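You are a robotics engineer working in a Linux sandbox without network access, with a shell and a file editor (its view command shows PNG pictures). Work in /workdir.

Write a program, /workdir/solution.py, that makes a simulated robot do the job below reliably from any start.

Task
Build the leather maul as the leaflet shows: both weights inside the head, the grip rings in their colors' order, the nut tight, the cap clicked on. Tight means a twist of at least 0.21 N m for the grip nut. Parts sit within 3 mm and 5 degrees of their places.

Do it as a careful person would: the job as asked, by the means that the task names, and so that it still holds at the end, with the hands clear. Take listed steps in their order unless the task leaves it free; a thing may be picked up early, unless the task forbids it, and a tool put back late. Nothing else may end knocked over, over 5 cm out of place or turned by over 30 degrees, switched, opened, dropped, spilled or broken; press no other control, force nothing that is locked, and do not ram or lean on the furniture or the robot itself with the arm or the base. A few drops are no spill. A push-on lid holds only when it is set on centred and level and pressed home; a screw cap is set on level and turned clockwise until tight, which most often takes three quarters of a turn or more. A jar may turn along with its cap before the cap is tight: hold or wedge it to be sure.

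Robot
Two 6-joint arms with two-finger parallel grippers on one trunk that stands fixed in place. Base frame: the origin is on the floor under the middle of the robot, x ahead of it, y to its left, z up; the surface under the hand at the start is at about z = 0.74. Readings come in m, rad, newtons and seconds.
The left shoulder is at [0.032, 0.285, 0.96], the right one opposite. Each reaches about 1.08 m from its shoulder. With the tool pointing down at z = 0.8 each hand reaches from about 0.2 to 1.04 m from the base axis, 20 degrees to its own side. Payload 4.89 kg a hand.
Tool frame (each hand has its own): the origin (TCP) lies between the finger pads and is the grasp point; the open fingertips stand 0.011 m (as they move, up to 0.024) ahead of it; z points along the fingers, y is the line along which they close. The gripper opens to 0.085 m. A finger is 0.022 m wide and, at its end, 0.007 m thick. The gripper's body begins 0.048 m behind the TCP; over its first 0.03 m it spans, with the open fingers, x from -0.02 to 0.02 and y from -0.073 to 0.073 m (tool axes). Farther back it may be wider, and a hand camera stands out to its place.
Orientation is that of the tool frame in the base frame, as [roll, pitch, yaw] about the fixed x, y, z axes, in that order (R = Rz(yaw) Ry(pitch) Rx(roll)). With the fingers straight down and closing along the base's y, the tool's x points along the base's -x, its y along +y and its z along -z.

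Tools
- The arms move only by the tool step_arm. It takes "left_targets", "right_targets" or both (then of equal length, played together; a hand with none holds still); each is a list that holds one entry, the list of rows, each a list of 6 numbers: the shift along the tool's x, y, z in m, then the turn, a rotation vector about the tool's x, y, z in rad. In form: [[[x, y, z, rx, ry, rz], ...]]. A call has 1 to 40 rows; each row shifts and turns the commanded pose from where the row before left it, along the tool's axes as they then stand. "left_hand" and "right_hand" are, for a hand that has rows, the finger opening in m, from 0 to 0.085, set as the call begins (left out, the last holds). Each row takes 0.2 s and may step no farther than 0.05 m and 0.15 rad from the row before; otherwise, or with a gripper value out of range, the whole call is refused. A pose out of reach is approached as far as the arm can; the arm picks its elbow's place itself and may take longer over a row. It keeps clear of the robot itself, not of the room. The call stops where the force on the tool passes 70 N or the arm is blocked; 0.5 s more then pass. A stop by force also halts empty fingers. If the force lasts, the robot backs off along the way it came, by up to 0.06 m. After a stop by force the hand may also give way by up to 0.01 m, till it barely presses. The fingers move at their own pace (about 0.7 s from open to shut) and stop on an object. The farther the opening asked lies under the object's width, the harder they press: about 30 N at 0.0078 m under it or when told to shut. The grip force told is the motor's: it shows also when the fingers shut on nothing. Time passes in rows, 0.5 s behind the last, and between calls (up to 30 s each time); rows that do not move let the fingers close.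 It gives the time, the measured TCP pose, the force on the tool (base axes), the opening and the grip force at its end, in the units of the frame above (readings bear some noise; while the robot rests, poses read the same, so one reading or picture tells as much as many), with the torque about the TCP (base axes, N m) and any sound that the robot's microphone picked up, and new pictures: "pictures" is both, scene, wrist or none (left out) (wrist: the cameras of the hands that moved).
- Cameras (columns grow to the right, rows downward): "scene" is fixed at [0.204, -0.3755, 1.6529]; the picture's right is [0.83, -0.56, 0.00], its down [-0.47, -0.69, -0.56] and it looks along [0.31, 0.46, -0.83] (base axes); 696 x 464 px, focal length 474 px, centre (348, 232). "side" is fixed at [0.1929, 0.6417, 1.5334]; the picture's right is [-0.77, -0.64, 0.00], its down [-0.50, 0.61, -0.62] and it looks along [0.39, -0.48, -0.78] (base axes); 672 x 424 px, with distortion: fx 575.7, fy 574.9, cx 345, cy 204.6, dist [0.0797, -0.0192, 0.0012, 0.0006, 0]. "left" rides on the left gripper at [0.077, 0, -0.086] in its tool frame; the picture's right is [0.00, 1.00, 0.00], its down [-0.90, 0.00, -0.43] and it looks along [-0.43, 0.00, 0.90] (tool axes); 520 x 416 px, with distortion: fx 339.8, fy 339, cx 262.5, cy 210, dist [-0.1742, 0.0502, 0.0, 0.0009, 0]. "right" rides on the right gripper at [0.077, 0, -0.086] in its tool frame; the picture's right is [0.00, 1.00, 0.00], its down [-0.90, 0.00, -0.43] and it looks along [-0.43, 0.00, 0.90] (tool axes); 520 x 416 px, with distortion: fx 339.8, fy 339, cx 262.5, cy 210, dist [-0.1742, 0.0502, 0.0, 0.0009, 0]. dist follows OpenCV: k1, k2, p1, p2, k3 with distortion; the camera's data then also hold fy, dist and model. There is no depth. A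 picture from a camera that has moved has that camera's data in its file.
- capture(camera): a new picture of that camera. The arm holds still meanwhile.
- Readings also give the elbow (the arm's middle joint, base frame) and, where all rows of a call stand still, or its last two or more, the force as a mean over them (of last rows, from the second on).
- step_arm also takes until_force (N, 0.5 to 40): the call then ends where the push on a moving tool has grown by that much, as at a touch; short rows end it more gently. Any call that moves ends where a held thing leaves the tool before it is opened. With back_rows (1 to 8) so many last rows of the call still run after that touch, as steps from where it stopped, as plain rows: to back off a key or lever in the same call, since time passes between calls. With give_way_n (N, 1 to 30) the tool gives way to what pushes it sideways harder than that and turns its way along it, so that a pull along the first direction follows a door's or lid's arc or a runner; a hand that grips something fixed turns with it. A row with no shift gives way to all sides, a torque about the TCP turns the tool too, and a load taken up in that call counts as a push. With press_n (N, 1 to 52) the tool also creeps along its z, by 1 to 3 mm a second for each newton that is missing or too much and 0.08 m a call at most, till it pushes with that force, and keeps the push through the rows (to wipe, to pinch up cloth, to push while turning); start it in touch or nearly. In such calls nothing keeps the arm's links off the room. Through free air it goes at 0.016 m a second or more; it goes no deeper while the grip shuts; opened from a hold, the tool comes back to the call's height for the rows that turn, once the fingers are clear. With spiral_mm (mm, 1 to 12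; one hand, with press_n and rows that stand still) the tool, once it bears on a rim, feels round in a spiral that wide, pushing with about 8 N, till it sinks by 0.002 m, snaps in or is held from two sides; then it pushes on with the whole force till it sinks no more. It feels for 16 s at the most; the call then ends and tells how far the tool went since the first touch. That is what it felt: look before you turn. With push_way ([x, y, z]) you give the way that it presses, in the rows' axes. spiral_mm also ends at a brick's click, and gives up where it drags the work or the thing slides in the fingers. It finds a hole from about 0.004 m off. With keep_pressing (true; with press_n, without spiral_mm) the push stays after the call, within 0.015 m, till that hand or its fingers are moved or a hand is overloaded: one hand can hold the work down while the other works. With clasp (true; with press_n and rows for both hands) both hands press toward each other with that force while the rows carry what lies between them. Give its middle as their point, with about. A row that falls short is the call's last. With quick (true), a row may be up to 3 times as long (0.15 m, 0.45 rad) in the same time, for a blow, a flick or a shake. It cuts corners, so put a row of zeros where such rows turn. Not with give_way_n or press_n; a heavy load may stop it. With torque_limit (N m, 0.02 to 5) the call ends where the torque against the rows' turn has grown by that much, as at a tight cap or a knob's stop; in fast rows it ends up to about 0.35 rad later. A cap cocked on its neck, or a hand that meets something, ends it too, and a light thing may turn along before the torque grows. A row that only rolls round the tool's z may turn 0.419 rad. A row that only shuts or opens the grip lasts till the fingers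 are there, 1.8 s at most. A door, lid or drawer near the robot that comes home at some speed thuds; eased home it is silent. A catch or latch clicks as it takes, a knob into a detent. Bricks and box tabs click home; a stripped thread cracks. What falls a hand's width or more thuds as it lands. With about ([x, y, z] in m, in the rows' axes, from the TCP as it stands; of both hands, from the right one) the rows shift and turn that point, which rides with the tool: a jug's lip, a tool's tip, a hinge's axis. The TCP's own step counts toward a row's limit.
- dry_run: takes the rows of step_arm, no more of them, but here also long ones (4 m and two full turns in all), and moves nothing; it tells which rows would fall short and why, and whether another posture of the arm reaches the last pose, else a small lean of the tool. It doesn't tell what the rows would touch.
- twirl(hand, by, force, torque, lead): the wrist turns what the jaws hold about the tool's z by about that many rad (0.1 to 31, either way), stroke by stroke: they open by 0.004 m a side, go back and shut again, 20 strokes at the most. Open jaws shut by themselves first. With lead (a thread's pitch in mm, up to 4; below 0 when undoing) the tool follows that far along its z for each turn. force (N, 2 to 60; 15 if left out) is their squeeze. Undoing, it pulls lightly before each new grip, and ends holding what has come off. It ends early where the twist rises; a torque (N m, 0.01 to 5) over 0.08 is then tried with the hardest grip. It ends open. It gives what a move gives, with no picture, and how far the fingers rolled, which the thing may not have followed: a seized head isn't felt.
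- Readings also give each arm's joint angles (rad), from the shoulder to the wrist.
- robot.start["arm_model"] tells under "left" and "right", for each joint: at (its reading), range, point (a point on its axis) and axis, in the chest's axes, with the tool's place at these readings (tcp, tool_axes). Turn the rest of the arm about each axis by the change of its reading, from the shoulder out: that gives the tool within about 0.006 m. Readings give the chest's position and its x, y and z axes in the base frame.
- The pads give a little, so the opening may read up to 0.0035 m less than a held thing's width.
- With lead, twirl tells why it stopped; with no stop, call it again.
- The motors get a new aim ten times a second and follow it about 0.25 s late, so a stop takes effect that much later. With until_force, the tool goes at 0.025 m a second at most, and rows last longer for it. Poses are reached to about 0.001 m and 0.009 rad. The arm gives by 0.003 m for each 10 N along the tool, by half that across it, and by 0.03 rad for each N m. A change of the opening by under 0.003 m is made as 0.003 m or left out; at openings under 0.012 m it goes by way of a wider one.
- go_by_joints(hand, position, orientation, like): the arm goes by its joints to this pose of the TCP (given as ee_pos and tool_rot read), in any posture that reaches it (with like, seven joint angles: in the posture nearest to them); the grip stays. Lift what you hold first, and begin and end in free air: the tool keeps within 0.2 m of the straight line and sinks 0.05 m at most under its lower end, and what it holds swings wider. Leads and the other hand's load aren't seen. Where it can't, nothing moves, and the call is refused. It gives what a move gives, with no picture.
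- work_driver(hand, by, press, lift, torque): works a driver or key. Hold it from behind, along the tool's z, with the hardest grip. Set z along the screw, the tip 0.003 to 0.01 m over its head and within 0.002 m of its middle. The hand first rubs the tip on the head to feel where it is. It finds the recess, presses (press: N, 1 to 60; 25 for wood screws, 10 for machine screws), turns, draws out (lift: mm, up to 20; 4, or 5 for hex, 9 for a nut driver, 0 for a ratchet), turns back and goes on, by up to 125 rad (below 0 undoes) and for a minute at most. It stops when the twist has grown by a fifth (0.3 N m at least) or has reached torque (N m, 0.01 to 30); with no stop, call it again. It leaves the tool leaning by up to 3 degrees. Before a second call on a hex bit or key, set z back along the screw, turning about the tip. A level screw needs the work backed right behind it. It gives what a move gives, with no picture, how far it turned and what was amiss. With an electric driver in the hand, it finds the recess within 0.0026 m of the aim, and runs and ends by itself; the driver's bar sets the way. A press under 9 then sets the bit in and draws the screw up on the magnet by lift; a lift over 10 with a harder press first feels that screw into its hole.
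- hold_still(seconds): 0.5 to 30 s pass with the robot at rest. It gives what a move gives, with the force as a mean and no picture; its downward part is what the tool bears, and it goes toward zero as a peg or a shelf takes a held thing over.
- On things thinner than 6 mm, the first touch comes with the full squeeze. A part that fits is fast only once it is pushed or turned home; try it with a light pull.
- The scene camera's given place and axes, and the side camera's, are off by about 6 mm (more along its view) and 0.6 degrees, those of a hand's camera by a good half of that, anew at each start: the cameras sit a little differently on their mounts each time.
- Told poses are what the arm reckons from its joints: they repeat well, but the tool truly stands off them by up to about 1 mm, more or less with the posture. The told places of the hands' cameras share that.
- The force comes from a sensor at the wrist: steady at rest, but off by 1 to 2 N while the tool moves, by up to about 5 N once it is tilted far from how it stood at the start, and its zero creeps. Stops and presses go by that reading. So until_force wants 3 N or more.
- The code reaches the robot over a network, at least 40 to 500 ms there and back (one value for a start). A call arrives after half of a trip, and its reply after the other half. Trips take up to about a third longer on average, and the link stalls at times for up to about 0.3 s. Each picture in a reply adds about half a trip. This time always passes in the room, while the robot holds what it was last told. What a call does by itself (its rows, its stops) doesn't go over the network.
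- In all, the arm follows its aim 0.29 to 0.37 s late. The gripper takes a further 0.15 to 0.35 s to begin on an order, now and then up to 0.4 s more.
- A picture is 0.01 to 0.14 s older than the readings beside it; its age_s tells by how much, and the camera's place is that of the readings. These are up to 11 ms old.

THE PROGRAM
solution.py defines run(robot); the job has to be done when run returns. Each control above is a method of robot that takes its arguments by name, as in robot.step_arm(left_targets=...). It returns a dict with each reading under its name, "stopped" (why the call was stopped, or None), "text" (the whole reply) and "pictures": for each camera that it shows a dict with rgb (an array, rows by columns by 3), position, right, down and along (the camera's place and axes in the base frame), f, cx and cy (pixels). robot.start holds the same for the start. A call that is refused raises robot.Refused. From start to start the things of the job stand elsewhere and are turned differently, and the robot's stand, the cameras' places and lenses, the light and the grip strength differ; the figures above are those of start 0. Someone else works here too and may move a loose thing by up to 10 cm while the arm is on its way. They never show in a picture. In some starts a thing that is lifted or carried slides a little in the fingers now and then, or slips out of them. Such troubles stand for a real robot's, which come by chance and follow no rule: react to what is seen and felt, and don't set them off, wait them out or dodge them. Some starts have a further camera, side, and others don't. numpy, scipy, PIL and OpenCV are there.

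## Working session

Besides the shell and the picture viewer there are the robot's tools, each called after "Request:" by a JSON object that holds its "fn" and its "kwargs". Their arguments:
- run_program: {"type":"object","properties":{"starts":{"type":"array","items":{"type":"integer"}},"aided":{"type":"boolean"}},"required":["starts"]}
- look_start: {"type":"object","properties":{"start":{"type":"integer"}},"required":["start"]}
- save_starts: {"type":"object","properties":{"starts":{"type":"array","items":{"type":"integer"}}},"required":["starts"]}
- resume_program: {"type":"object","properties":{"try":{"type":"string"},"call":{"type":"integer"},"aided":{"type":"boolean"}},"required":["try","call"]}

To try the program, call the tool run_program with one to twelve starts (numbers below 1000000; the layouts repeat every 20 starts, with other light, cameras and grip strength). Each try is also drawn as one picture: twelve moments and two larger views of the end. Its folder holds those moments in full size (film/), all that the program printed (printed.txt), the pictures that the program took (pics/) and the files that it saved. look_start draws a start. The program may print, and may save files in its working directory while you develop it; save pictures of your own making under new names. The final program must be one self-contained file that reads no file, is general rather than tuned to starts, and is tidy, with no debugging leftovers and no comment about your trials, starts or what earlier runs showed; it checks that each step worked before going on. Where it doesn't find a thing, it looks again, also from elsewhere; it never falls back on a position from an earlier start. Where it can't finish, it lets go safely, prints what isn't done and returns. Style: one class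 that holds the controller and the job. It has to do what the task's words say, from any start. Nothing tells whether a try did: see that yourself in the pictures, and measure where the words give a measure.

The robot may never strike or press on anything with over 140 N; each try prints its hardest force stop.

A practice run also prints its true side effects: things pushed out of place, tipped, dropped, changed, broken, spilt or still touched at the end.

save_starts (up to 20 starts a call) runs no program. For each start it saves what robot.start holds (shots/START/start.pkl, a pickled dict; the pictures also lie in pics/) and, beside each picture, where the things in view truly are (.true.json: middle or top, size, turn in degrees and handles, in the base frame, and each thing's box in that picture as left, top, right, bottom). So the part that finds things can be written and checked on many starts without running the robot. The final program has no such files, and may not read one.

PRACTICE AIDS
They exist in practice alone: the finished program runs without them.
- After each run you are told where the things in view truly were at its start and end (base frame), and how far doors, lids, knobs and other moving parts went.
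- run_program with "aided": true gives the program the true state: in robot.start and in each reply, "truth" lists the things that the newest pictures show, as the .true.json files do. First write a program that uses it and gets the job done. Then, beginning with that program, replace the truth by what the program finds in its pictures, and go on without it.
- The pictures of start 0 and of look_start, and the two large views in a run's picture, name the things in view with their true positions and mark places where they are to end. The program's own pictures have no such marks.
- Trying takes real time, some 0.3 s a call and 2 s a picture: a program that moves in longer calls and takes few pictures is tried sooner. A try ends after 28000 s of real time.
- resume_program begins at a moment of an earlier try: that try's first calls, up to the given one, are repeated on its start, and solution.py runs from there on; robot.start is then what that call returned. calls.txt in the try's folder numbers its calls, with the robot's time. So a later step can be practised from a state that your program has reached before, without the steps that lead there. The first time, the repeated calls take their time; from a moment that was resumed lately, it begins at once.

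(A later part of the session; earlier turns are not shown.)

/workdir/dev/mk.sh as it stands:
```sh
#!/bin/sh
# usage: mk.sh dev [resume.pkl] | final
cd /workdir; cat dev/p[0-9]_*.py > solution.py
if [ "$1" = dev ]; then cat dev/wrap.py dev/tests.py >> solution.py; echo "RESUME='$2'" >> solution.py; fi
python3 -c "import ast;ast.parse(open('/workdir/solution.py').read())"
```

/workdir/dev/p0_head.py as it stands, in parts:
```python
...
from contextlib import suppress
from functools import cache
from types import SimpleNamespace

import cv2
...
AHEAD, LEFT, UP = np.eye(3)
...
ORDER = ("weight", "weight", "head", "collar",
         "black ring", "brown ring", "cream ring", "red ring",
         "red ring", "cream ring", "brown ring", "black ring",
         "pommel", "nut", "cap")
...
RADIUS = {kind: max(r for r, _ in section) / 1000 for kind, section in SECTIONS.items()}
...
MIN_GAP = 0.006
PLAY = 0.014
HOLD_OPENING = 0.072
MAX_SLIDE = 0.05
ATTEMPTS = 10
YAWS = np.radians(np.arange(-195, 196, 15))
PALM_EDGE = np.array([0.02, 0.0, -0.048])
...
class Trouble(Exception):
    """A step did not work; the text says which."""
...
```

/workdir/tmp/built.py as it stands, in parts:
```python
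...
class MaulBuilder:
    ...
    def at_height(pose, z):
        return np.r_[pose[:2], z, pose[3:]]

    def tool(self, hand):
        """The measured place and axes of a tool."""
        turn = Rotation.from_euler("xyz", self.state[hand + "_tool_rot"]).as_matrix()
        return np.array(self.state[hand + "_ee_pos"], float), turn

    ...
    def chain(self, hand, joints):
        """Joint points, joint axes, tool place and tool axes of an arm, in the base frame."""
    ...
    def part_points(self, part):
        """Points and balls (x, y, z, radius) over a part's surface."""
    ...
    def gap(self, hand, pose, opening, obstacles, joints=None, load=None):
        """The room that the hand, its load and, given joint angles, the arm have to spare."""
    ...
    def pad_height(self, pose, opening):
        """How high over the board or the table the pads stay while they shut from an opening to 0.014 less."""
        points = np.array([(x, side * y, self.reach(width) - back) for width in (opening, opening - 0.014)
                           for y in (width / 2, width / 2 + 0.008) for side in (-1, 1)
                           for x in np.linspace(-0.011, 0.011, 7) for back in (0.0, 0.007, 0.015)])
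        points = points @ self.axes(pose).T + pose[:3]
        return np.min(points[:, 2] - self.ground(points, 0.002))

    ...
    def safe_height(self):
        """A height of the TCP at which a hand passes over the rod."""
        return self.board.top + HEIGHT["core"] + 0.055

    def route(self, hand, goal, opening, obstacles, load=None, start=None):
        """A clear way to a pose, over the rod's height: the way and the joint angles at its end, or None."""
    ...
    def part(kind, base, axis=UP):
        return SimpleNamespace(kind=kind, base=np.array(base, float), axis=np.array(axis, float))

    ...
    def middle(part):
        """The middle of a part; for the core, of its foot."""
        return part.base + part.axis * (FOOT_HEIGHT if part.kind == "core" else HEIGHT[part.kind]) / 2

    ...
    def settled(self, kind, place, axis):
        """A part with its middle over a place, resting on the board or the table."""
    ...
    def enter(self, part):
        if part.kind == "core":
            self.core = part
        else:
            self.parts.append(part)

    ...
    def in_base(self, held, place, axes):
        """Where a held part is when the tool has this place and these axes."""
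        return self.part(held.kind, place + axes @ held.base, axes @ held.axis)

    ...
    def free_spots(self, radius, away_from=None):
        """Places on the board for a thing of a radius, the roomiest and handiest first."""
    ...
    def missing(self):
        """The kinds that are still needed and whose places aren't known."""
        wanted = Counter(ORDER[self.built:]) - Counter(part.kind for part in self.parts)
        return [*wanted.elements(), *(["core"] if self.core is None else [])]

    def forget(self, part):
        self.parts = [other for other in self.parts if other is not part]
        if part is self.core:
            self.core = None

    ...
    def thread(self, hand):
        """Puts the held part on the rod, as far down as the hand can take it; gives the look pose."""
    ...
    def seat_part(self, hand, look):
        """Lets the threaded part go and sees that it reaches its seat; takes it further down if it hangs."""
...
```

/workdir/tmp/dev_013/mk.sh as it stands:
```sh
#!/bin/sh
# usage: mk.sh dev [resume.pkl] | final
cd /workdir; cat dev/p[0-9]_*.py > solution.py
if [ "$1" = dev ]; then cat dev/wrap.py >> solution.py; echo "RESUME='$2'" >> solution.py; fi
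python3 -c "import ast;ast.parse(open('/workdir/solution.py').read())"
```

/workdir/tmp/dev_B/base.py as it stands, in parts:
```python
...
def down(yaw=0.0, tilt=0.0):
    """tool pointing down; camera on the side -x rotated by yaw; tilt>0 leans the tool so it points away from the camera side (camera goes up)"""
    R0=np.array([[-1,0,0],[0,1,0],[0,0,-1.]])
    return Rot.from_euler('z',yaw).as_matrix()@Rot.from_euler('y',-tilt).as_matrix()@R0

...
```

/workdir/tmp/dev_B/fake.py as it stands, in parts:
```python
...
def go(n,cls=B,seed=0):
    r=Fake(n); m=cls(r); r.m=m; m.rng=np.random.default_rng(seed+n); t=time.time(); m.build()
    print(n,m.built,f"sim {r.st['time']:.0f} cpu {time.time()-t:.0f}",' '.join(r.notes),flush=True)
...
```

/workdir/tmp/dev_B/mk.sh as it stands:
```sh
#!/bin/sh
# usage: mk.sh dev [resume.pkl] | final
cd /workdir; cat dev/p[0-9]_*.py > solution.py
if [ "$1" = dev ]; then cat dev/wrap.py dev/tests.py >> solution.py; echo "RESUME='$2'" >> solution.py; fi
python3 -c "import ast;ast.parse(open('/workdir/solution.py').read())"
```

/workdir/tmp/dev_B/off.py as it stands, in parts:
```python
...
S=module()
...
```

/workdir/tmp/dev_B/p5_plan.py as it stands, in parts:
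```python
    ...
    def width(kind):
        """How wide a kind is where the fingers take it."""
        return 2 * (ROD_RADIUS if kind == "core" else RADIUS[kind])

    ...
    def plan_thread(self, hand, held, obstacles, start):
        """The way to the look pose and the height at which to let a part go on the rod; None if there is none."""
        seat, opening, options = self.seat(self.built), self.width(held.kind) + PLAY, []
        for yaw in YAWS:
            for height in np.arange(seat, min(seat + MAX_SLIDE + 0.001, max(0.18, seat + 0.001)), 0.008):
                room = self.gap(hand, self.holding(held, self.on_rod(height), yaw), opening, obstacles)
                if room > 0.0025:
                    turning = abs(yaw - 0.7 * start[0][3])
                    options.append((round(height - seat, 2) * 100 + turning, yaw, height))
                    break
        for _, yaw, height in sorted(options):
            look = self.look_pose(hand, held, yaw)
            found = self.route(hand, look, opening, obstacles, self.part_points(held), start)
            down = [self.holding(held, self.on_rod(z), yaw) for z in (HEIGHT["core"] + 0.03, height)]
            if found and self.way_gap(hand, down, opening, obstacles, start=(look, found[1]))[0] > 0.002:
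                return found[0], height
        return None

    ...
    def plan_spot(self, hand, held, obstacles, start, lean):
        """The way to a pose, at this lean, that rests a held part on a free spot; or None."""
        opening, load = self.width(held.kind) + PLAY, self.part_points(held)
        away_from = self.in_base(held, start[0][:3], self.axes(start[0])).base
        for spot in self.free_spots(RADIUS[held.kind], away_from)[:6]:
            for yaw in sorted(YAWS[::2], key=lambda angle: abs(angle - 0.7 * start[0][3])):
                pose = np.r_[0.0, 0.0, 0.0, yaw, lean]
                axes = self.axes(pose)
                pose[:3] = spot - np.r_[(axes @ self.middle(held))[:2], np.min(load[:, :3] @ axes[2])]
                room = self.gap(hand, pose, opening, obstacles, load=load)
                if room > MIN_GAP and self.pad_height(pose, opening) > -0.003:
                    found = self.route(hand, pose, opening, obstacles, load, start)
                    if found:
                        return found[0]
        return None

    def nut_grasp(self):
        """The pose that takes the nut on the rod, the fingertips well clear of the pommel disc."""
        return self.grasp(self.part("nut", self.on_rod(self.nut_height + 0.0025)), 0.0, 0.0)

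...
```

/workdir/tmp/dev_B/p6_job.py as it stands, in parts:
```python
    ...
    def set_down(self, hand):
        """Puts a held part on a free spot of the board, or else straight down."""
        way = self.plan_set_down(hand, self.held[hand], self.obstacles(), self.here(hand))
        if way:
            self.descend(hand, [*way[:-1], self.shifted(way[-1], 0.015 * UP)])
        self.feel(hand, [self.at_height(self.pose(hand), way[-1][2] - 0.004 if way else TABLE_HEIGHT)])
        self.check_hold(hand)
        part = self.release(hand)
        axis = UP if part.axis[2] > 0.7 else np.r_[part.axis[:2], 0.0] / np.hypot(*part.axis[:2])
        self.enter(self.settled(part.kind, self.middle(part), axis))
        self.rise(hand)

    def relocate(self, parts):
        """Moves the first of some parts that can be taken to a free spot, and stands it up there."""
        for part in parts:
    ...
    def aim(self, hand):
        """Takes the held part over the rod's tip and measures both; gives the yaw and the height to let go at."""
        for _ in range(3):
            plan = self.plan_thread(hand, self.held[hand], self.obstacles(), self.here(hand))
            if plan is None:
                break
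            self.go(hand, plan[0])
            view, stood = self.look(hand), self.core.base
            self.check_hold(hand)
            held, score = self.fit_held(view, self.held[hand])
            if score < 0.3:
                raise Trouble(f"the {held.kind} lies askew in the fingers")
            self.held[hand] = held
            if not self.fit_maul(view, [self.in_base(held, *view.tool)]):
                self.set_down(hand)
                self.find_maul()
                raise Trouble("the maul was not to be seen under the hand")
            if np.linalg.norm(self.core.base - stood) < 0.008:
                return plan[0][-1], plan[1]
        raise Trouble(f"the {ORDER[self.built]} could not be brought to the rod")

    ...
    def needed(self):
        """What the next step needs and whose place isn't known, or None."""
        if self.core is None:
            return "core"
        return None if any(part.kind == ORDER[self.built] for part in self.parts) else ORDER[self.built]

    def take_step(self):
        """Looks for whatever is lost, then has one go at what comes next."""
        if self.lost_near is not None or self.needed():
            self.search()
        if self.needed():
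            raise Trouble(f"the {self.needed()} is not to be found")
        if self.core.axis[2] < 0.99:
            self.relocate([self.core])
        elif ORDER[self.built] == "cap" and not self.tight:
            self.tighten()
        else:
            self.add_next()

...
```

```bash
cd /workdir && python3 - <<'E'
def sub(p,old,new):
    s=open(p).read(); assert s.count(old)==1,(p,old); open(p,'w').write(s.replace(old,new))
sub('dev/p0_head.py',"from functools import cache\n","from functools import cache\nfrom itertools import product\n")
sub('dev/p5_plan.py','''        """The way to a pose, at this lean, that rests a held part on a free spot; or None."""
        opening, load = self.width(held.kind) + PLAY, self.part_points(held)
        away_from = self.in_base(held, start[0][:3], self.axes(start[0])).base
        for spot in self.free_spots(RADIUS[held.kind], away_from)[:6]:
            for yaw in sorted(YAWS[::2], key=lambda angle: abs(angle - 0.7 * start[0][3])):
                pose = np.r_[0.0, 0.0, 0.0, yaw, lean]
                axes = self.axes(pose)
                pose[:3] = spot - np.r_[(axes @ self.middle(held))[:2], np.min(load[:, :3] @ axes[2])]
                room = self.gap(hand, pose, opening, obstacles, load=load)
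                if room > MIN_GAP and self.pad_height(pose, opening) > -0.003:
                    found = self.route(hand, pose, opening, obstacles, load, start)
                    if found:
                        return found[0]
        return None
''','''        """The way to a pose, at this lean, that rests a held part on a free spot; or None.

        A part that is in the hand may have slid up the pads, and then has to be let go just above the spot.
        """
        opening, load = self.width(held.kind) + PLAY, self.part_points(held)
        spots = self.free_spots(RADIUS[held.kind], self.in_base(held, start[0][:3], self.axes(start[0])).base)[:6]
        yaws = sorted(YAWS[::2], key=lambda angle: abs(angle - 0.7 * start[0][3]))
        for above, spot, yaw in product((0.0, 0.005, 0.01) if hand in self.held else (0.0,), spots, yaws):
            pose = np.r_[0.0, 0.0, 0.0, yaw, lean]
            axes = self.axes(pose)
            pose[:3] = spot - np.r_[(axes @ self.middle(held))[:2], np.min(load[:, :3] @ axes[2]) - above]
            room = self.gap(hand, pose, opening, obstacles, load=load)
            if room > MIN_GAP and self.pad_height(pose, opening) > -0.003:
                found = self.route(hand, pose, opening, obstacles, load, start)
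                if found:
                    return found[0]
        return None
''')
sub('dev/p6_job.py','''        """Puts a held part on a free spot of the board, or else straight down."""
''','''        """Puts a held part on a free spot of the board; or else straight down, to be looked for there."""
''')
sub('dev/p6_job.py','''        axis = UP if part.axis[2] > 0.7 else np.r_[part.axis[:2], 0.0] / np.hypot(*part.axis[:2])
        self.enter(self.settled(part.kind, self.middle(part), axis))
''','''        if way:
            axis = UP if part.axis[2] > 0.7 else np.r_[part.axis[:2], 0.0] / np.hypot(*part.axis[:2])
            self.enter(self.settled(part.kind, self.middle(part), axis))
        else:
            self.lost_near = part.base
''')
sub('dev/p6_job.py','''        """Takes the held part over the rod's tip and measures both; gives the yaw and the height to let go at."""
        for _ in range(3):
''','''        """Takes the held part over the rod's tip and measures both, till they are as the plan took them to be.

        Gives the look pose and the height to let go at.
        """
        for _ in range(4):
''')
sub('dev/p6_job.py','''            self.held[hand] = held
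            if not self.fit_maul''','''            slid = np.linalg.norm(held.base - self.held[hand].base)
            self.held[hand] = held
            if not self.fit_maul''')
sub('dev/p6_job.py','''            if np.linalg.norm(self.core.base - stood) < 0.008:
''','''            if slid < 0.0025 and np.linalg.norm(self.core.base - stood) < 0.008:
''')
sub('dev/p6_job.py','''        """Looks for whatever is lost, then has one go at what comes next."""
        if self.lost_near is not None or self.needed():
''','''        """Looks for whatever is lost, the next part's twin included, then has one go at what comes next."""
        if self.lost_near is not None or {"core", ORDER[self.built]} & set(self.missing()):
''')
E
sh dev/mk.sh final && python3 dev/lint.py
cat > tmp/slides.py <<'E'
import sys; sys.path.insert(0,'/workdir/dev')
from fake import *
import fake
class C(B):
    def other_way(m,v,p): return None
    def pull_tight(m,h): return 0.4
    def measure_nut(m,h): m.nut_height=S.THREAD_END
    def find_maul(m): pass
    def look(m,h): return types.SimpleNamespace(tool=m.tool(h),hand=h)
    def fit_held(m,v,h):
        if m.built not in m.done:
            m.done.add(m.built); d=m.dirs[m.rng.integers(len(m.dirs))]; m.robot.notes.append(f'({d[0]},{d[1]})')
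            return m.part(h.kind,h.base+np.r_[d[0],0,d[1]]/1000,h.axis),1
        return h,1
    def plan_set_down(m,h,held,o,s):
        r=super().plan_set_down(h,held,o,s)
        if h in m.held and r is None: m.robot.notes.append('BLIND!')
        return r
    dirs=[(0,-8),(0,-8),(0,-11),(6,-6),(-6,-6),(7,0),(-7,0),(-6,8),(4,5)]
    def survey(m): m.done=set(); super().survey()
for n in map(int,sys.argv[1:]): go(n,C)
E
(OMP_NUM_THREADS=1 timeout 500 python3 tmp/slides.py 0 1 2 3 4 5 6 7 8 9 > tmp/s1.txt 2>&1 &  sleep 3; OMP_NUM_THREADS=1 timeout 500 python3 tmp/slides.py 10 11 12 13 14 15 16 17 18 19 > tmp/s2.txt 2>&1; wait); cat tmp/s1.txt tmp/s2.txt | sed 's/LETGO the \([a-z ]*\) could not be brought to the rod/LG/g'
```

```text
1689 lines
0 15 sim 599 cpu 45 weiR53 (-6,8) weiL53 (7,0) heaL53 (-6,-6) colR53 (0,-11) fall8 blaR53 (0,-11) broR53 (0,-8) creR0 (0,-8) LG DOWN creR0 redL0 (0,-8) redR0 (0,-8) creR0 (-6,8) broR0 (7,0) blaR0 (4,5) pomR15 (-6,-6) nutR0 (7,0) capL0 (4,5)
1 15 sim 566 cpu 36 weiR53 (-6,-6) weiL53 (-6,-6) heaL53 (-7,0) colL53 (4,5) blaL53 (0,-8) broR53 (0,-8) creR0 (-6,8) redR0 (4,5) redR0 (0,-11) creR0 (0,-11) broR0 (-6,8) blaR0 (6,-6) pomL0 (0,-11) nutL0 (-6,8) capR0 (0,-11)
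2 15 sim 593 cpu 46 weiR53 (-6,8) weiL53 (0,-11) heaL53 (0,-8) colR53 (0,-11) fall8 blaR53 (6,-6) broR53 (-6,8) creR0 (-6,-6) LG DOWN creR0 redR0 (0,-8) redR0 (6,-6) creR0 (7,0) broR15 (-6,8) blaR0 (-7,0) pomL0 (4,5) nutR0 (0,-8) capR0 (-6,8)
3 15 sim 575 cpu 25 weiL53 (-6,8) weiL53 (0,-8) heaL53 (0,-8) colL53 (0,-11) fall8 blaR53 (0,-8) broR53 (-6,8) creR0 (-6,8) redR0 (7,0) redR0 (0,-8) creR0 (0,-8) broL15 (0,-11) blaR0 (6,-6) pomL0 (7,0) nutL0 (-6,-6) capL0 (0,-11)
4 15 sim 645 cpu 37 weiL53 (-7,0) weiL53 (4,5) heaL53 (-6,8) colL53 (-6,-6) blaL53 (4,5) broR53 (4,5) creR0 (4,5) redR0 (0,-8) redR0 (-6,-6) creR0 (7,0) broR20 DOWN broL0 (0,-11) blaR0 (6,-6) pomR15 (7,0) nutL0 (-6,8) capR45 DOWN capL0 (7,0)
5 15 sim 621 cpu 22 weiL53 (-7,0) weiL53 (-6,8) heaL53 (0,-8) colR53 (-6,8) blaL53 (-6,-6) broR53 (-6,-6) creR0 (7,0) redR0 (0,-11) redR20 DOWN redL0 (4,5) creR0 (0,-8) broL15 (0,-11) blaR0 (6,-6) pomL0 (7,0) nutR0 (6,-6) capR0 (0,-8)
6 15 sim 564 cpu 23 weiL53 (-6,-6) weiL53 (-6,-6) heaL53 (-6,-6) colL53 (6,-6) fall8 blaR53 (4,5) broR53 (6,-6) creR0 (7,0) redR0 (6,-6) redR0 (-6,-6) creR0 (4,5) broR15 (0,-8) blaR0 (7,0) pomL0 (6,-6) nutL15 (-7,0) capR0 (-7,0)
7 15 sim 680 cpu 51 corR35 DOWN weiL53 (7,0) fall8 weiL53 (7,0) heaL53 (-7,0) colR53 (-6,8) blaL53 (0,-11) broR53 (0,-8) creR0 (0,-11) LG DOWN creR0 redL15 (0,-11) redR0 (-6,8) creR0 (4,5) broR0 (0,-8) blaR0 (-6,-6) pomR0 (-6,8) nutL15 (0,-8) capR15 DOWN capR0 (-6,8)
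8 15 sim 581 cpu 19 weiL53 (-7,0) weiL53 (0,-11) heaL53 (0,-11) colL53 (4,5) blaR53 (0,-8) broR53 (0,-11) creR0 (7,0) redR0 (-6,8) redR0 (7,0) creR0 (-6,8) broL0 (0,-8) blaR0 (6,-6) pomL0 (7,0) nutL0 (6,-6) capL0 (6,-6)
9 15 sim 578 cpu 19 weiR53 (6,-6) fall8 weiL53 (-6,8) heaL53 (4,5) colR53 (0,-11) fall8 blaL53 (0,-8) broR53 (7,0) creR0 (-7,0) redL0 (-7,0) redR0 (7,0) creR0 (-7,0) broR15 (4,5) blaR0 (4,5) pomR15 (4,5) nutL0 (-6,8) capL0 (-7,0)
10 15 sim 608 cpu 40 weiL53 (-7,0) weiL53 (4,5) heaL53 (0,-11) colL53 (0,-8) fall8 blaR53 (-6,8) broR53 (-6,8) creR0 (-6,-6) LG DOWN creR0 redR0 (0,-8) redR0 (-6,8) creL0 (-6,-6) broR0 (0,-8) blaR0 (0,-8) pomL15 (6,-6) nutL0 (-7,0) capL0 (6,-6)
11 15 sim 571 cpu 32 weiL53 (0,-8) fall8 weiL53 (0,-8) heaL53 (-6,8) colR53 (-6,-6) blaL53 (7,0) broR53 (7,0) creR0 (-7,0) redR0 (0,-8) redR0 (-6,-6) creR0 (0,-8) broR0 (6,-6) blaR0 (4,5) pomL0 (-6,-6) nutR0 (0,-8) capL0 (-6,-6)
12 15 sim 660 cpu 65 weiL53 (7,0) fall8 weiL53 (0,-11) heaL53 (4,5) colL53 (4,5) blaL53 (0,-8) broR53 (0,-8) creR0 (0,-8) LG DOWN creR0 redR0 (0,-8) redR0 (7,0) creR0 (6,-6) broR0 (-6,-6) blaR0 (0,-11) pomR15 (4,5) nutL0 (-7,0) capL15 DOWN capR0 (7,0)
13 15 sim 566 cpu 23 weiL53 (4,5) weiL53 (-6,8) heaL53 (-6,8) colR53 (-6,8) blaR53 (0,-8) broR53 (-6,8) creR0 (4,5) redR0 (0,-11) redR0 (0,-8) creR0 (0,-8) broR0 (-6,8) blaR0 (4,5) pomL0 (7,0) nutR0 (7,0) capL0 (-6,8)
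14 15 sim 645 cpu 25 weiL53 (7,0) fall8 weiL-20 DOWN weiL53 (6,-6) heaL53 (0,-8) colL53 (-7,0) blaL53 (6,-6) broR53 (-6,8) creR0 (6,-6) LG DOWN creR0 redL0 (7,0) redR0 (0,-8) creL0 (-6,-6) broR0 (0,-8) blaR0 (-7,0) pomL0 (0,-8) nutL0 (-7,0) capR0 (-7,0)
15 15 sim 636 cpu 24 weiL53 (4,5) weiL53 (-7,0) heaL53 (-7,0) colL53 (-6,8) blaR53 (0,-11) broR53 (6,-6) creR0 (0,-8) LG DOWN creR0 redR0 (0,-8) redR0 (6,-6) creR20 DOWN creR0 (7,0) broL0 (4,5) blaR0 (0,-8) pomL0 (4,5) nutL0 (-7,0) capR0 (-6,-6)
16 15 sim 624 cpu 22 weiL53 (-6,-6) weiL53 (7,0) heaL53 (-6,8) colL53 (6,-6) fall8 blaL53 (-7,0) broR53 (0,-8) creR0 (-6,-6) LG DOWN creR0 redR0 (6,-6) redR0 (0,-8) creL0 (7,0) broL15 (-6,-6) blaR0 (0,-8) pomL0 (0,-11) nutR0 (-6,8) capL0 (0,-8)
17 15 sim 583 cpu 17 weiR53 (-7,0) weiL53 (-6,8) heaL53 (0,-8) colR53 (0,-8) fall8 blaL53 (-6,-6) broR53 (7,0) creR0 (-7,0) redL0 (6,-6) redR0 (0,-8) creR0 (0,-8) broR0 (-6,-6) blaR0 (6,-6) pomR0 (4,5) nutL0 (6,-6) capL0 (7,0)
18 15 sim 590 cpu 18 weiL53 (4,5) weiL53 (6,-6) heaL53 (0,-8) colL53 (-7,0) blaR53 (-6,8) broR53 (0,-11) creR0 (6,-6) LG DOWN creR0 redR0 (0,-8) redR0 (4,5) creR0 (4,5) broR0 (-7,0) blaR0 (7,0) pomL0 (7,0) nutR0 (7,0) capL0 (-7,0)
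19 15 sim 663 cpu 25 weiL53 (7,0) fall8 weiL53 (6,-6) heaL53 (6,-6) colR53 (4,5) blaL53 (6,-6) broR15 (0,-11) LG DOWN broR53 creR0 (-6,8) redR0 (0,-8) redR0 (6,-6) creR0 (0,-11) broL0 (0,-8) blaR0 (-7,0) pomL0 (4,5) nutL15 (-6,8) capR15 DOWN capL0 (0,-11)
```

```bash
cd /workdir && python3 - <<'E'
def sub(p,old,new):
    s=open(p).read(); assert s.count(old)==1,(p,old); open(p,'w').write(s.replace(old,new))
sub('dev/p5_plan.py','''        """The way to the look pose and the height at which to let a part go on the rod; None if there is none."""
        seat, opening, options = self.seat(self.built), self.width(held.kind) + PLAY, []
''','''        """The way to the look pose and the height at which to let a part go on the rod; None if there is none.

        The cap has to go all the way to its seat between shut fingers.
        """
        seat, options = self.seat(self.built), []
        opening = self.width(held.kind) + (0.0 if held.kind == "cap" else PLAY)
''')
E
sed -i 's/    dirs=\[.*/    dirs=[(0,-8),(0,-8),(0,-11),(6,-6),(-6,-6),(7,0),(-7,0),(-6,8),(4,5),(0,-5),(0,-14)]/' tmp/slides.py
(OMP_NUM_THREADS=1 timeout 550 python3 tmp/slides.py 0 1 2 3 4 5 6 7 8 9 > tmp/s1.txt 2>&1 &  sleep 3; OMP_NUM_THREADS=1 timeout 550 python3 tmp/slides.py 10 11 12 13 14 15 16 17 18 19 > tmp/s2.txt 2>&1; wait); cat tmp/s1.txt tmp/s2.txt | sed 's/LETGO the \([a-z ]*\) could not be brought to the rod/LG/g' | sed -E 's/^([0-9]+ [0-9]+ sim [0-9]+ cpu [0-9]+).*(nut.*cap.*)$/\1 \2/'; grep -c BLIND tmp/s1.txt tmp/s2.txt; grep -o "[a-zA-Z0-9-]* ([-0-9,]*) LETGO[^A-Z]* DOWN BLIND" tmp/s?.txt; ls runs/030_start315/c*.pkl
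```

```text
0 15 sim 636 cpu 25 nutR0 (-7,0) capL0 (0,-14) LG DOWN capR0
1 15 sim 643 cpu 21 nutL0 (0,-5) capR0 (0,-11) LG DOWN capR0
2 15 sim 598 cpu 22 nutR0 (0,-11) capR0 (0,-5)
3 15 sim 648 cpu 24 nutL0 (7,0) capL0 (0,-11) LG DOWN capR0
4 15 sim 690 cpu 38 nutL0 (4,5) capR45 DOWN capL0 (-7,0)
5 15 sim 664 cpu 19 nutR0 (-6,-6) capR0 (0,-8) LG DOWN capL0
6 15 sim 562 cpu 22 nutL15 (-6,8) capR0 (4,5)
7 15 sim 682 cpu 49 nutL15 (0,-8) capR15 DOWN capR0 (4,5)
8 15 sim 582 cpu 18 nutL0 (-6,-6) capL0 (-6,-6)
9 15 sim 579 cpu 19 nutL0 (0,-5) capL0 (-6,8)
10 15 sim 568 cpu 19 nutL0 (-6,8) capL0 (-6,-6)
11 15 sim 571 cpu 20 nutR0 (0,-8) capL0 (7,0)
12 15 sim 651 cpu 48 nutL0 (-6,8) capL15 DOWN capR0 (-6,8)
Not finished: search None. Still to do: cream ring, red ring, red ring, cream ring, brown ring, black ring, pommel, nut, cap, tightening the nut.
13 6 sim 290 cpu 17 weiL53 (0,-5) weiL53 (0,-5) heaL53 (0,-5) colR53 (0,-5) blaR53 (0,-8) broR53 (4,5) creR0 (0,-14) LG DOWN BLIND! LETGO search None LETGO search None LETGO search None LETGO search None LETGO search None LETGO search None LETGO search None LETGO search None LETGO search None
14 15 sim 645 cpu 19 nutL0 (-6,8) capR0 (4,5)
15 15 sim 637 cpu 21 nutL0 (-6,8) capR0 (7,0)
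16 15 sim 619 cpu 23 nutR0 (0,-5) capL0 (0,-8) LG DOWN capL0
17 15 sim 586 cpu 18 nutL0 (-6,-6) capL0 (-6,8)
18 15 sim 592 cpu 17 nutR0 (-6,8) capL0 (4,5)
Not finished: search None. Still to do: cream ring, red ring, red ring, cream ring, brown ring, black ring, pommel, nut, cap, tightening the nut.
19 6 sim 330 cpu 25 weiL53 (-7,0) weiL53 (-6,-6) heaL53 (6,-6) colR53 (0,-14) fall8 blaL53 (-6,-6) broR15 (6,-6) LG DOWN broR53 creR0 (0,-5) LG DOWN BLIND! LETGO search None LETGO search None LETGO search None LETGO search None LETGO search None LETGO search None LETGO search None LETGO search None LETGO search None
tmp/s1.txt:0
tmp/s2.txt:2
tmp/s2.txt:creR0 (0,-14) LETGO the cream ring could not be brought to the rod DOWN BLIND
tmp/s2.txt:creR0 (0,-5) LETGO the cream ring could not be brought to the rod DOWN BLIND
runs/030_start315/c023.pkl
runs/030_start315/c040.pkl
runs/030_start315/c056.pkl
runs/030_start315/c072.pkl
runs/030_start315/c087.pkl
runs/030_start315/c103.pkl
runs/030_start315/c118.pkl
```

```bash
cd /workdir && cat > tmp/s19.py <<'E'
import sys; a=sys.argv[1:]; sys.argv=sys.argv[:1]
exec(open('/workdir/tmp/slides.py').read())
class D(C):
    def plan_set_down(m,h,held,o,s):
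        r=super().plan_set_down(h,held,o,s)
        if h in m.held and r is None:
            print(h,held.base,held.axis,s,m.board.centre,m.board.half,m.core.base)
            spots=m.free_spots(S.RADIUS[held.kind],m.in_base(held,s[0][:3],m.axes(s[0])).base); print(np.array(spots))
            load=m.part_points(held); op=m.width(held.kind)+S.PLAY
            for spot in spots[:8]:
                pose=np.r_[0,0,0,0,0.]; A=m.axes(pose); pose[:3]=spot-np.r_[(A@m.middle(held))[:2],np.min(load[:,:3]@A[2])-0.005]
                print(pose,m.gap(h,pose,op,o,load=load),m.pad_height(pose,op),m.route(h,pose,op,o,load,s) is not None)
            rise=m.at_height(s[0],max(s[0][2],m.safe_height())); print(m.gap(h,rise,op,o,s[1],load))
            sys.exit()
        return r
go(19,D)
E
OMP_NUM_THREADS=1 python3 tmp/s19.py
```

```text
right [0.   0.   0.02] [ 0.  0. -1.] (array([ 0.65, -0.06,  1.03, -0.52,  0.  ]), array([0.35, 0.47, 0.  , 1.27, 1.74, 1.57, 0.88])) [ 0.75 -0.01] [0.16 0.42] [ 0.64 -0.05  0.75]
[[ 0.75  0.17  0.75]
 [ 0.72  0.22  0.75]
 [ 0.78  0.22  0.75]
 [ 0.68  0.26  0.75]
 [ 0.73  0.27  0.75]
 [ 0.63  0.27  0.75]
 [ 0.78  0.28  0.75]
 [ 0.69  0.31  0.75]
 [ 0.74  0.32  0.75]
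 [ 0.64  0.32  0.75]
 [ 0.62 -0.36  0.75]
 [ 0.78  0.12  0.75]
 [ 0.7   0.36  0.75]
 [ 0.62 -0.25  0.75]
 [ 0.66 -0.39  0.75]
 [ 0.78  0.36  0.75]
 [ 0.78 -0.39  0.75]
 [ 0.65  0.37  0.75]
 [ 0.73 -0.4   0.75]
 [ 0.78 -0.17  0.75]
 [ 0.62 -0.31  0.75]
 [ 0.78  0.04  0.75]
 [ 0.73 -0.21  0.75]
 [ 0.71  0.14  0.75]
 [ 0.68 -0.22  0.75]
 [ 0.67  0.21  0.75]
 [ 0.78 -0.12  0.75]
 [ 0.66  0.1   0.75]
 [ 0.62  0.22  0.75]
 [ 0.78 -0.01  0.75]
 [ 0.78 -0.34  0.75]
 [ 0.63 -0.2   0.75]
 [ 0.67 -0.34  0.75]
 [ 0.66 -0.28  0.75]
 [ 0.73 -0.35  0.75]]
[0.75 0.17 0.78 0.   0.  ] 0.03891545454545453 0.0020000000000000018 False
[0.72 0.22 0.78 0.   0.  ] 0.03891545454545453 0.0020000000000000018 False
[0.78 0.22 0.78 0.   0.  ] 0.03891545454545453 0.0020000000000000018 False
[0.68 0.26 0.78 0.   0.  ] 0.03891545454545453 0.0020000000000000018 False
[0.73 0.27 0.78 0.   0.  ] 0.03891545454545453 0.0020000000000000018 False
[0.63 0.27 0.78 0.   0.  ] 0.03891545454545453 0.0020000000000000018 False
[0.78 0.28 0.78 0.   0.  ] 0.03891545454545453 0.0020000000000000018 False
[0.69 0.31 0.78 0.   0.  ] 0.03891545454545453 0.0020000000000000018 False
0.06825021013142242
```

```bash
cd /workdir && python3 - <<'E'
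def sub(p,old,new):
    s=open(p).read(); assert s.count(old)==1,(p,old); open(p,'w').write(s.replace(old,new))
sub('dev/p5_plan.py','''        spots = self.free_spots(RADIUS[held.kind], self.in_base(held, start[0][:3], self.axes(start[0])).base)[:6]
''','''        shoulder = self.chain(hand, start[1])[0][0]
        spots = self.free_spots(RADIUS[held.kind], self.in_base(held, start[0][:3], self.axes(start[0])).base)
        spots = sorted(spots, key=lambda spot: np.linalg.norm((spot - shoulder)[:2]) > EASY_REACH)[:6]
''')
sub('dev/p5_plan.py','''product((0.0, 0.005, 0.01) if hand in self.held else (0.0,), spots, yaws)''','''product((0.0, 0.005, 0.01, 0.015) if hand in self.held else (0.0,), spots, yaws)''')
sub('dev/p0_head.py',"MAX_SLIDE = 0.05\n","MAX_SLIDE = 0.05\nEASY_REACH = 0.75\n")
E
python3 - <<'E'
s=open('/workdir/tmp/slides.py').read()
s=s.replace("for n in map(int,sys.argv[1:]): go(n,C)","""class E(C):
    # every part is put down once after it slid
    def aim(m,h):
        r=super().aim(h)
        if ('x',m.built) not in m.done:
            m.done.add(('x',m.built)); raise S.Trouble('x')
        return r
import os
for n in map(int,sys.argv[1:]): go(n,E if os.environ.get('E') else C,seed=int(os.environ.get('SEED',0)))""")
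open('/workdir/tmp/slides.py','w').write(s)
E
export E=1 SEED=100; (OMP_NUM_THREADS=1 timeout 560 python3 tmp/slides.py 0 1 2 3 4 5 6 7 8 9 > tmp/s1.txt 2>&1 &  sleep 3; OMP_NUM_THREADS=1 timeout 560 python3 tmp/slides.py 19 10 11 12 13 14 15 16 17 18 > tmp/s2.txt 2>&1; wait); cat tmp/s1.txt tmp/s2.txt | sed 's/LETGO the \([a-z ]*\) could not be brought to the rod/LG/g; s/LETGO x DOWN/|/g' | cut -c1-480; grep -c BLIND tmp/s1.txt tmp/s2.txt
```

```text
0 15 sim 1181 cpu 70 weiR53 (4,5) | weiL53 weiR53 (0,-5) | weiR53 heaL53 (0,-8) | heaL53 colR53 (-7,0) | colR53 blaR53 (0,-8) | blaR53 broR53 (6,-6) | broR53 creR0 (-6,-6) LG DOWN creR0 | creR0 redL0 (0,-8) | redR0 redL0 (-7,0) | redL0 creR0 (0,-14) | creR0 broR0 (0,-14) | broR0 blaR0 (-7,0) | blaR0 pomR15 (-6,-6) | pomR0 nutR0 (4,5) | nutR0 capL0 (0,-14) LG DOWN capR0 | capR0
1 15 sim 1183 cpu 63 weiR53 (6,-6) fall8 | weiL53 weiR53 (0,-14) | weiR53 heaL53 (-6,8) | heaL53 colL53 (6,-6) fall8 | colL53 blaL53 (0,-8) | blaR53 broR53 (4,5) | broR53 creR0 (-6,-6) LG DOWN creR0 | creR0 redR0 (-7,0) | redR0 redR0 (-7,0) | redR0 creR0 (6,-6) | creR0 broR0 (-6,-6) | broR0 blaL0 (0,-14) | blaR0 pomL0 (4,5) | pomR0 nutL0 (0,-5) | nutL0 capR0 (0,-8) LG DOWN capR0 | capR0
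2 15 sim 1141 cpu 77 weiR53 (-6,-6) | weiL53 weiR53 (0,-8) | weiR53 heaL53 (7,0) | heaR53 colR53 (-7,0) | colR53 blaR53 (0,-11) | blaR53 broR53 (0,-5) | broR53 creR0 (6,-6) LG DOWN creR0 | creR0 redR0 (6,-6) | redR0 redR0 (0,-8) | redR0 creR0 (-6,8) | creR0 broR0 (-6,8) | broR0 blaR0 (7,0) | blaR0 pomL0 (6,-6) | pomR0 nutR0 (0,-5) | nutR0 capR0 (4,5) | capR0
3 15 sim 1102 cpu 60 weiL53 (-7,0) | weiL53 weiL53 (6,-6) | weiL53 heaL53 (0,-8) | heaL53 colL53 (0,-11) fall8 | colL53 blaR53 (-6,8) | blaR53 broR53 (0,-11) | broL53 creR0 (7,0) | creR0 redR0 (0,-5) | redR0 redR0 (7,0) | redR0 creR0 (0,-5) | creR0 broR0 (6,-6) | broR0 blaR0 (0,-8) | blaR0 pomL0 (0,-8) | pomL0 nutL0 (6,-6) | nutL0 capL0 (-7,0) | capR0
4 15 sim 1203 cpu 73 weiL53 (-6,8) | weiL53 weiL53 (0,-5) | weiL53 heaL53 (6,-6) | heaL53 colL53 (-6,8) | colL53 blaL53 (0,-11) | blaR53 broR53 (0,-11) | broR53 creR0 (0,-11) LG DOWN creR0 | creR0 redR0 (0,-8) | redR0 redR0 (-6,8) | redR0 creR0 (-6,-6) | creR0 broR20 DOWN broR0 (0,-8) | broR0 blaL0 (4,5) | blaL0 pomR15 (6,-6) | pomR0 nutL0 (4,5) | nutL0 capR45 DOWN capR0 (-6,-6) | capR0
5 15 sim 1174 cpu 54 weiL53 (6,-6) fall8 | weiL53 weiL53 (-6,8) | weiL53 heaL53 (0,-14) fall48 | heaL53 colR53 (0,-14) fall8 | colL53 blaL53 (-6,8) | blaR53 broR53 (0,-8) | broL53 creR0 (-6,8) | creR0 redR0 (7,0) | redR0 redR20 DOWN redR0 (7,0) | redR0 creR0 (-6,-6) | creR0 broR0 (0,-11) | broR0 blaL0 (0,-11) | blaL0 pomL0 (-6,8) | pomL0 nutR0 (0,-5) | nutR0 capR0 (0,-8) LG DOWN capR0 | capR0
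6 15 sim 1138 cpu 49 weiL53 (-7,0) | weiL53 weiL53 (0,-14) | weiL53 heaL53 (-6,-6) | heaL53 colL53 (0,-8) fall8 | colL53 blaR53 (0,-11) | blaR53 broR53 (0,-8) | broR53 creR0 (4,5) | creR0 redR0 (7,0) | redR0 redR0 (0,-11) | redR0 creR0 (0,-14) | creR0 broR0 (0,-11) | broR0 blaR0 (0,-8) | blaR0 pomL0 (0,-8) | pomR0 nutL15 (6,-6) | nutR0 capR0 (0,-11) LG DOWN capR0 | capR0
7 15 sim 1237 cpu 109 corR35 DOWN weiL53 (-6,8) | weiL53 weiR53 (0,-5) | weiR53 heaL53 (7,0) | heaL53 colR53 (6,-6) fall8 | colR53 blaL53 (4,5) | blaR53 broR53 (7,0) | broR53 creR0 (7,0) | creR0 redL15 (-6,-6) | redR0 redL15 (0,-8) | redL15 creR0 (0,-8) | creR0 broR0 (-6,-6) | broR0 blaR0 (0,-8) | blaR0 pomR0 (0,-14) | pomR0 nutL15 (0,-14) | nutR0 capR15 DOWN capR0 (0,-8) LG DOWN capR0 | capR0
19 15 sim 1210 cpu 57 weiL53 (-6,-6) | weiL53 weiL53 (0,-14) | weiL53 heaL53 (-7,0) | heaL53 colR53 (4,5) | colR53 blaL53 (-6,8) | blaR53 broR15 (0,-5) LG DOWN broR53 | broR53 creR0 (-7,0) | creR0 redR0 (0,-8) | redR0 redR0 (6,-6) | redR0 creR0 (4,5) | creR0 broR0 (0,-11) | broR0 blaL0 (0,-8) | blaL0 pomL0 (4,5) | pomL0 nutL15 (-7,0) | nutL0 capR15 DOWN capR0 (0,-11) LG DOWN capR0 | capR0
10 15 sim 1111 cpu 62 weiL53 (-7,0) | weiL53 weiL53 (0,-14) | weiL53 heaL53 (-7,0) | heaL53 colL53 (7,0) fall8 | colL53 blaR53 (0,-11) | blaR53 broR53 (-6,8) | broR53 creR0 (-6,8) | creR0 redR0 (7,0) | redR0 redR0 (0,-8) | redR0 creR0 (0,-11) | creR0 broL15 (0,-11) | broR0 blaL0 (0,-5) | blaL0 pomL15 (0,-5) | pomL0 nutL0 (0,-8) | nutL0 capL0 (7,0) | capL0
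11 15 sim 1155 cpu 54 weiL53 (7,0) fall8 | weiL53 weiL53 (0,-8) | weiL53 heaL53 (-6,8) | heaL53 colR53 (0,-8) fall8 | colL53 blaL30 (-6,8) | blaR53 broR53 (7,0) | broR53 creR0 (-6,-6) LG DOWN creR0 | creL0 redR0 (-6,8) | redR0 redL0 (0,-5) | redL0 creR0 (4,5) | creR0 broL0 (-6,8) | broL0 blaL0 (0,-8) | blaL0 pomL0 (0,-8) | pomL0 nutR0 (4,5) | nutL0 capL0 (7,0) | capL0
12 15 sim 1152 cpu 102 weiL53 (0,-11) fall8 | weiL53 weiL53 (0,-8) | weiL53 heaL53 (4,5) | heaL53 colL53 (0,-5) | colL53 blaR53 (-6,8) | blaR53 broR53 (4,5) | broR53 creR0 (4,5) | creR0 redR0 (0,-8) | redR0 redR0 (7,0) | redR0 creR0 (0,-8) | creR0 broR0 (0,-8) | broR0 blaR0 (7,0) | blaR0 pomR15 (7,0) | pomR0 nutL0 (0,-5) | nutL0 capL15 DOWN capL0 (7,0) | capL0
13 15 sim 1160 cpu 49 weiL53 (6,-6) fall8 | weiL53 weiL53 (0,-8) | weiL53 heaL53 (4,5) | heaL53 colR53 (0,-8) fall8 | colR53 blaR53 (4,5) | blaR53 broR53 (0,-8) | broR53 creR0 (-6,-6) LG DOWN creR0 | creR0 redR0 (-7,0) | redR0 redR0 (4,5) | redR0 creR0 (7,0) | creR0 broR0 (0,-8) | broR0 blaR0 (0,-14) | blaR0 pomL0 (0,-14) | pomL0 nutR0 (7,0) | nutR0 capL0 (0,-11) LG DOWN capL0 | capL0
14 15 sim 1221 cpu 64 weiL53 (0,-5) | weiL53 weiL45 DOWN weiL53 (0,-8) | weiL53 heaL53 (0,-8) | heaL53 colL53 (-6,-6) | colL53 blaL53 (-6,-6) | blaR53 broR53 (-6,8) | broR53 creR0 (0,-5) LG DOWN creR0 | creR0 redL0 (-7,0) | redR0 redL0 (-6,-6) | redL0 creR0 (-6,8) | creR0 broR0 (-7,0) | broR0 blaL0 (-6,-6) | blaL0 pomL0 (6,-6) | pomL0 nutL0 (7,0) | nutL0 capR0 (0,-8) LG DOWN capR0 | capR0
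15 15 sim 1177 cpu 48 weiL53 (-7,0) | weiL53 weiL53 (-6,8) | weiL53 heaL53 (0,-11) | heaL53 colL53 (-7,0) | colL53 blaR53 (0,-11) | blaR53 broR53 (7,0) | broL53 creR0 (7,0) | creR0 redR0 (0,-5) | redR0 redR0 (0,-8) | redR0 creR20 DOWN creR0 (0,-8) | creR0 broR0 (0,-8) | broR0 blaR0 (0,-8) | blaR0 pomL0 (-7,0) | pomR0 nutL0 (-7,0) | nutR0 capR0 (0,-14) LG DOWN capR0 | capR0
16 15 sim 1145 cpu 55 weiL53 (0,-11) fall8 | weiL53 weiL53 (0,-8) | weiL53 heaL53 (7,0) | heaL53 colL53 (0,-5) | colL53 blaL53 (0,-11) | blaR53 broR53 (0,-14) | broL53 creR0 (4,5) | creR0 redR0 (0,-14) | redR0 redR0 (0,-11) | redR0 creR0 (7,0) | creR0 broR0 (0,-8) | broR0 blaL0 (-7,0) | blaL0 pomL0 (6,-6) | pomL0 nutR0 (6,-6) | nutR0 capL0 (0,-14) LG DOWN capL0 | capL0
17 15 sim 1206 cpu 50 weiR53 (0,-8) fall8 | weiL53 weiR53 (0,-5) | weiR53 heaL53 (0,-11) | heaL53 colR53 (0,-8) fall8 | colR53 blaL53 (0,-8) | blaR53 broR53 (-7,0) | broR53 creR0 (0,-5) LG DOWN creR0 | creR0 redL0 (6,-6) | redR0 redL0 (-7,0) | redL0 creR0 (7,0) | creR0 broR0 (0,-8) | broR0 blaL0 (6,-6) | blaL0 pomR0 (0,-14) | pomR0 nutL0 (-6,8) | nutL0 capL0 (0,-11) LG DOWN capL0 | capL0
tmp/s1.txt:0
tmp/s2.txt:0
```

```bash
cd /workdir && cat > dev/tests.py <<'E'
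STOP={None:8}
TESTS={}
MAXCALLS=9999
BLIND=False
class Dev(Dev):
    first=True
    def add_next(m):
        if m.first:
            m.first=False
            m.forget(next(p for p in m.parts if p.kind=='cream ring' and p.axis[2]>0.99))
            m.held['right']=m.part('cream ring',np.array([0.0002,0,0.0246]),np.array([0,0,-1.]))
            if BLIND:
                m.held['right'].base[2]=0.0162; m.plan_set_down=lambda *a:None; raise Trouble('test')
            look=m.thread('right'); m.seat_part('right',look); m.built+=1; return
        return super().add_next()
E
sh dev/mk.sh dev /workdir/runs/030_start315/c118.pkl
```

```text
(no output)
```

Request:
{"fn": "resume_program", "kwargs": {"try": "runs/028_start315", "call": 127, "aided": true}}

```text
start 315: the program ran to its end; ended at 501 s after 40 calls; force stops 0; side effects: none; picture: runs/032_start315/film.png
truly, at the start (base frame, m): maul core middle [0.604, 0.175, 0.863], turned 115.0 degrees; maul weight middle [0.56, 0.056, 0.762], turned -168.0 degrees; maul weight middle [0.625, 0.295, 0.762], turned -90.0 degrees; maul head middle [0.571, 0.445, 0.782], turned 126.0 degrees; brass collar middle [0.716, 0.206, 0.757], turned 11.0 degrees; black grip ring middle [0.809, -0.122, 0.759], turned 59.0 degrees; brown grip ring middle [0.579, -0.208, 0.759], turned -180.0 degrees; cream grip ring middle [0.718, -0.141, 0.759], turned -16.0 degrees; red grip ring middle [0.631, 0.02, 0.759], turned -27.0 degrees; red grip ring middle [0.799, -0.204, 0.759], turned -161.0 degrees; cream grip ring middle [0.522, -0.109, 0.755], turned -50.0 degrees; brown grip ring middle [0.832, 0.176, 0.759], turned 127.0 degrees; black grip ring middle [0.597, -0.259, 0.759], turned 167.0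 degrees; pommel disc middle [0.729, 0.107, 0.757], turned 104.0 degrees; grip nut middle [0.677, 0.306, 0.759], turned -172.0 degrees; end cap middle [0.779, 0.014, 0.76], turned -158.0 degrees
truly, at the end (base frame, m): maul core middle [0.605, 0.174, 0.863], turned 114.0 degrees; maul weight middle [0.605, 0.174, 0.77], turned -109.0 degrees; maul weight middle [0.605, 0.174, 0.79], turned -135.0 degrees; maul head middle [0.605, 0.174, 0.79], turned 126.0 degrees; brass collar middle [0.605, 0.175, 0.825], turned -3.0 degrees; black grip ring middle [0.809, -0.122, 0.759], turned 59.0 degrees; brown grip ring middle [0.605, 0.174, 0.85], turned 150.0 degrees; cream grip ring middle [0.605, 0.174, 0.864], turned -1.0 degrees; red grip ring middle [0.631, 0.02, 0.759], turned -27.0 degrees; red grip ring middle [0.605, 0.174, 0.877], turned -163.0 degrees; cream grip ring middle [0.522, -0.109, 0.755], turned -50.0 degrees; brown grip ring middle [0.832, 0.176, 0.759], turned 127.0 degrees; black grip ring middle [0.605, 0.174, 0.837], turned 128.0 degrees; pommel disc middle [0.729, 0.107, 0.757], turned 104.0 degrees; grip nut middle [0.677, 0.306, 0.759], turned -172.0 degrees; end cap middle [0.779, 0.014, 0.76], turned -158.0 degrees
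built 8 tight False t 501 cpu 8 120:TROUBLE the cream ring could not be brought to the rod; 120:set down cream ring
```

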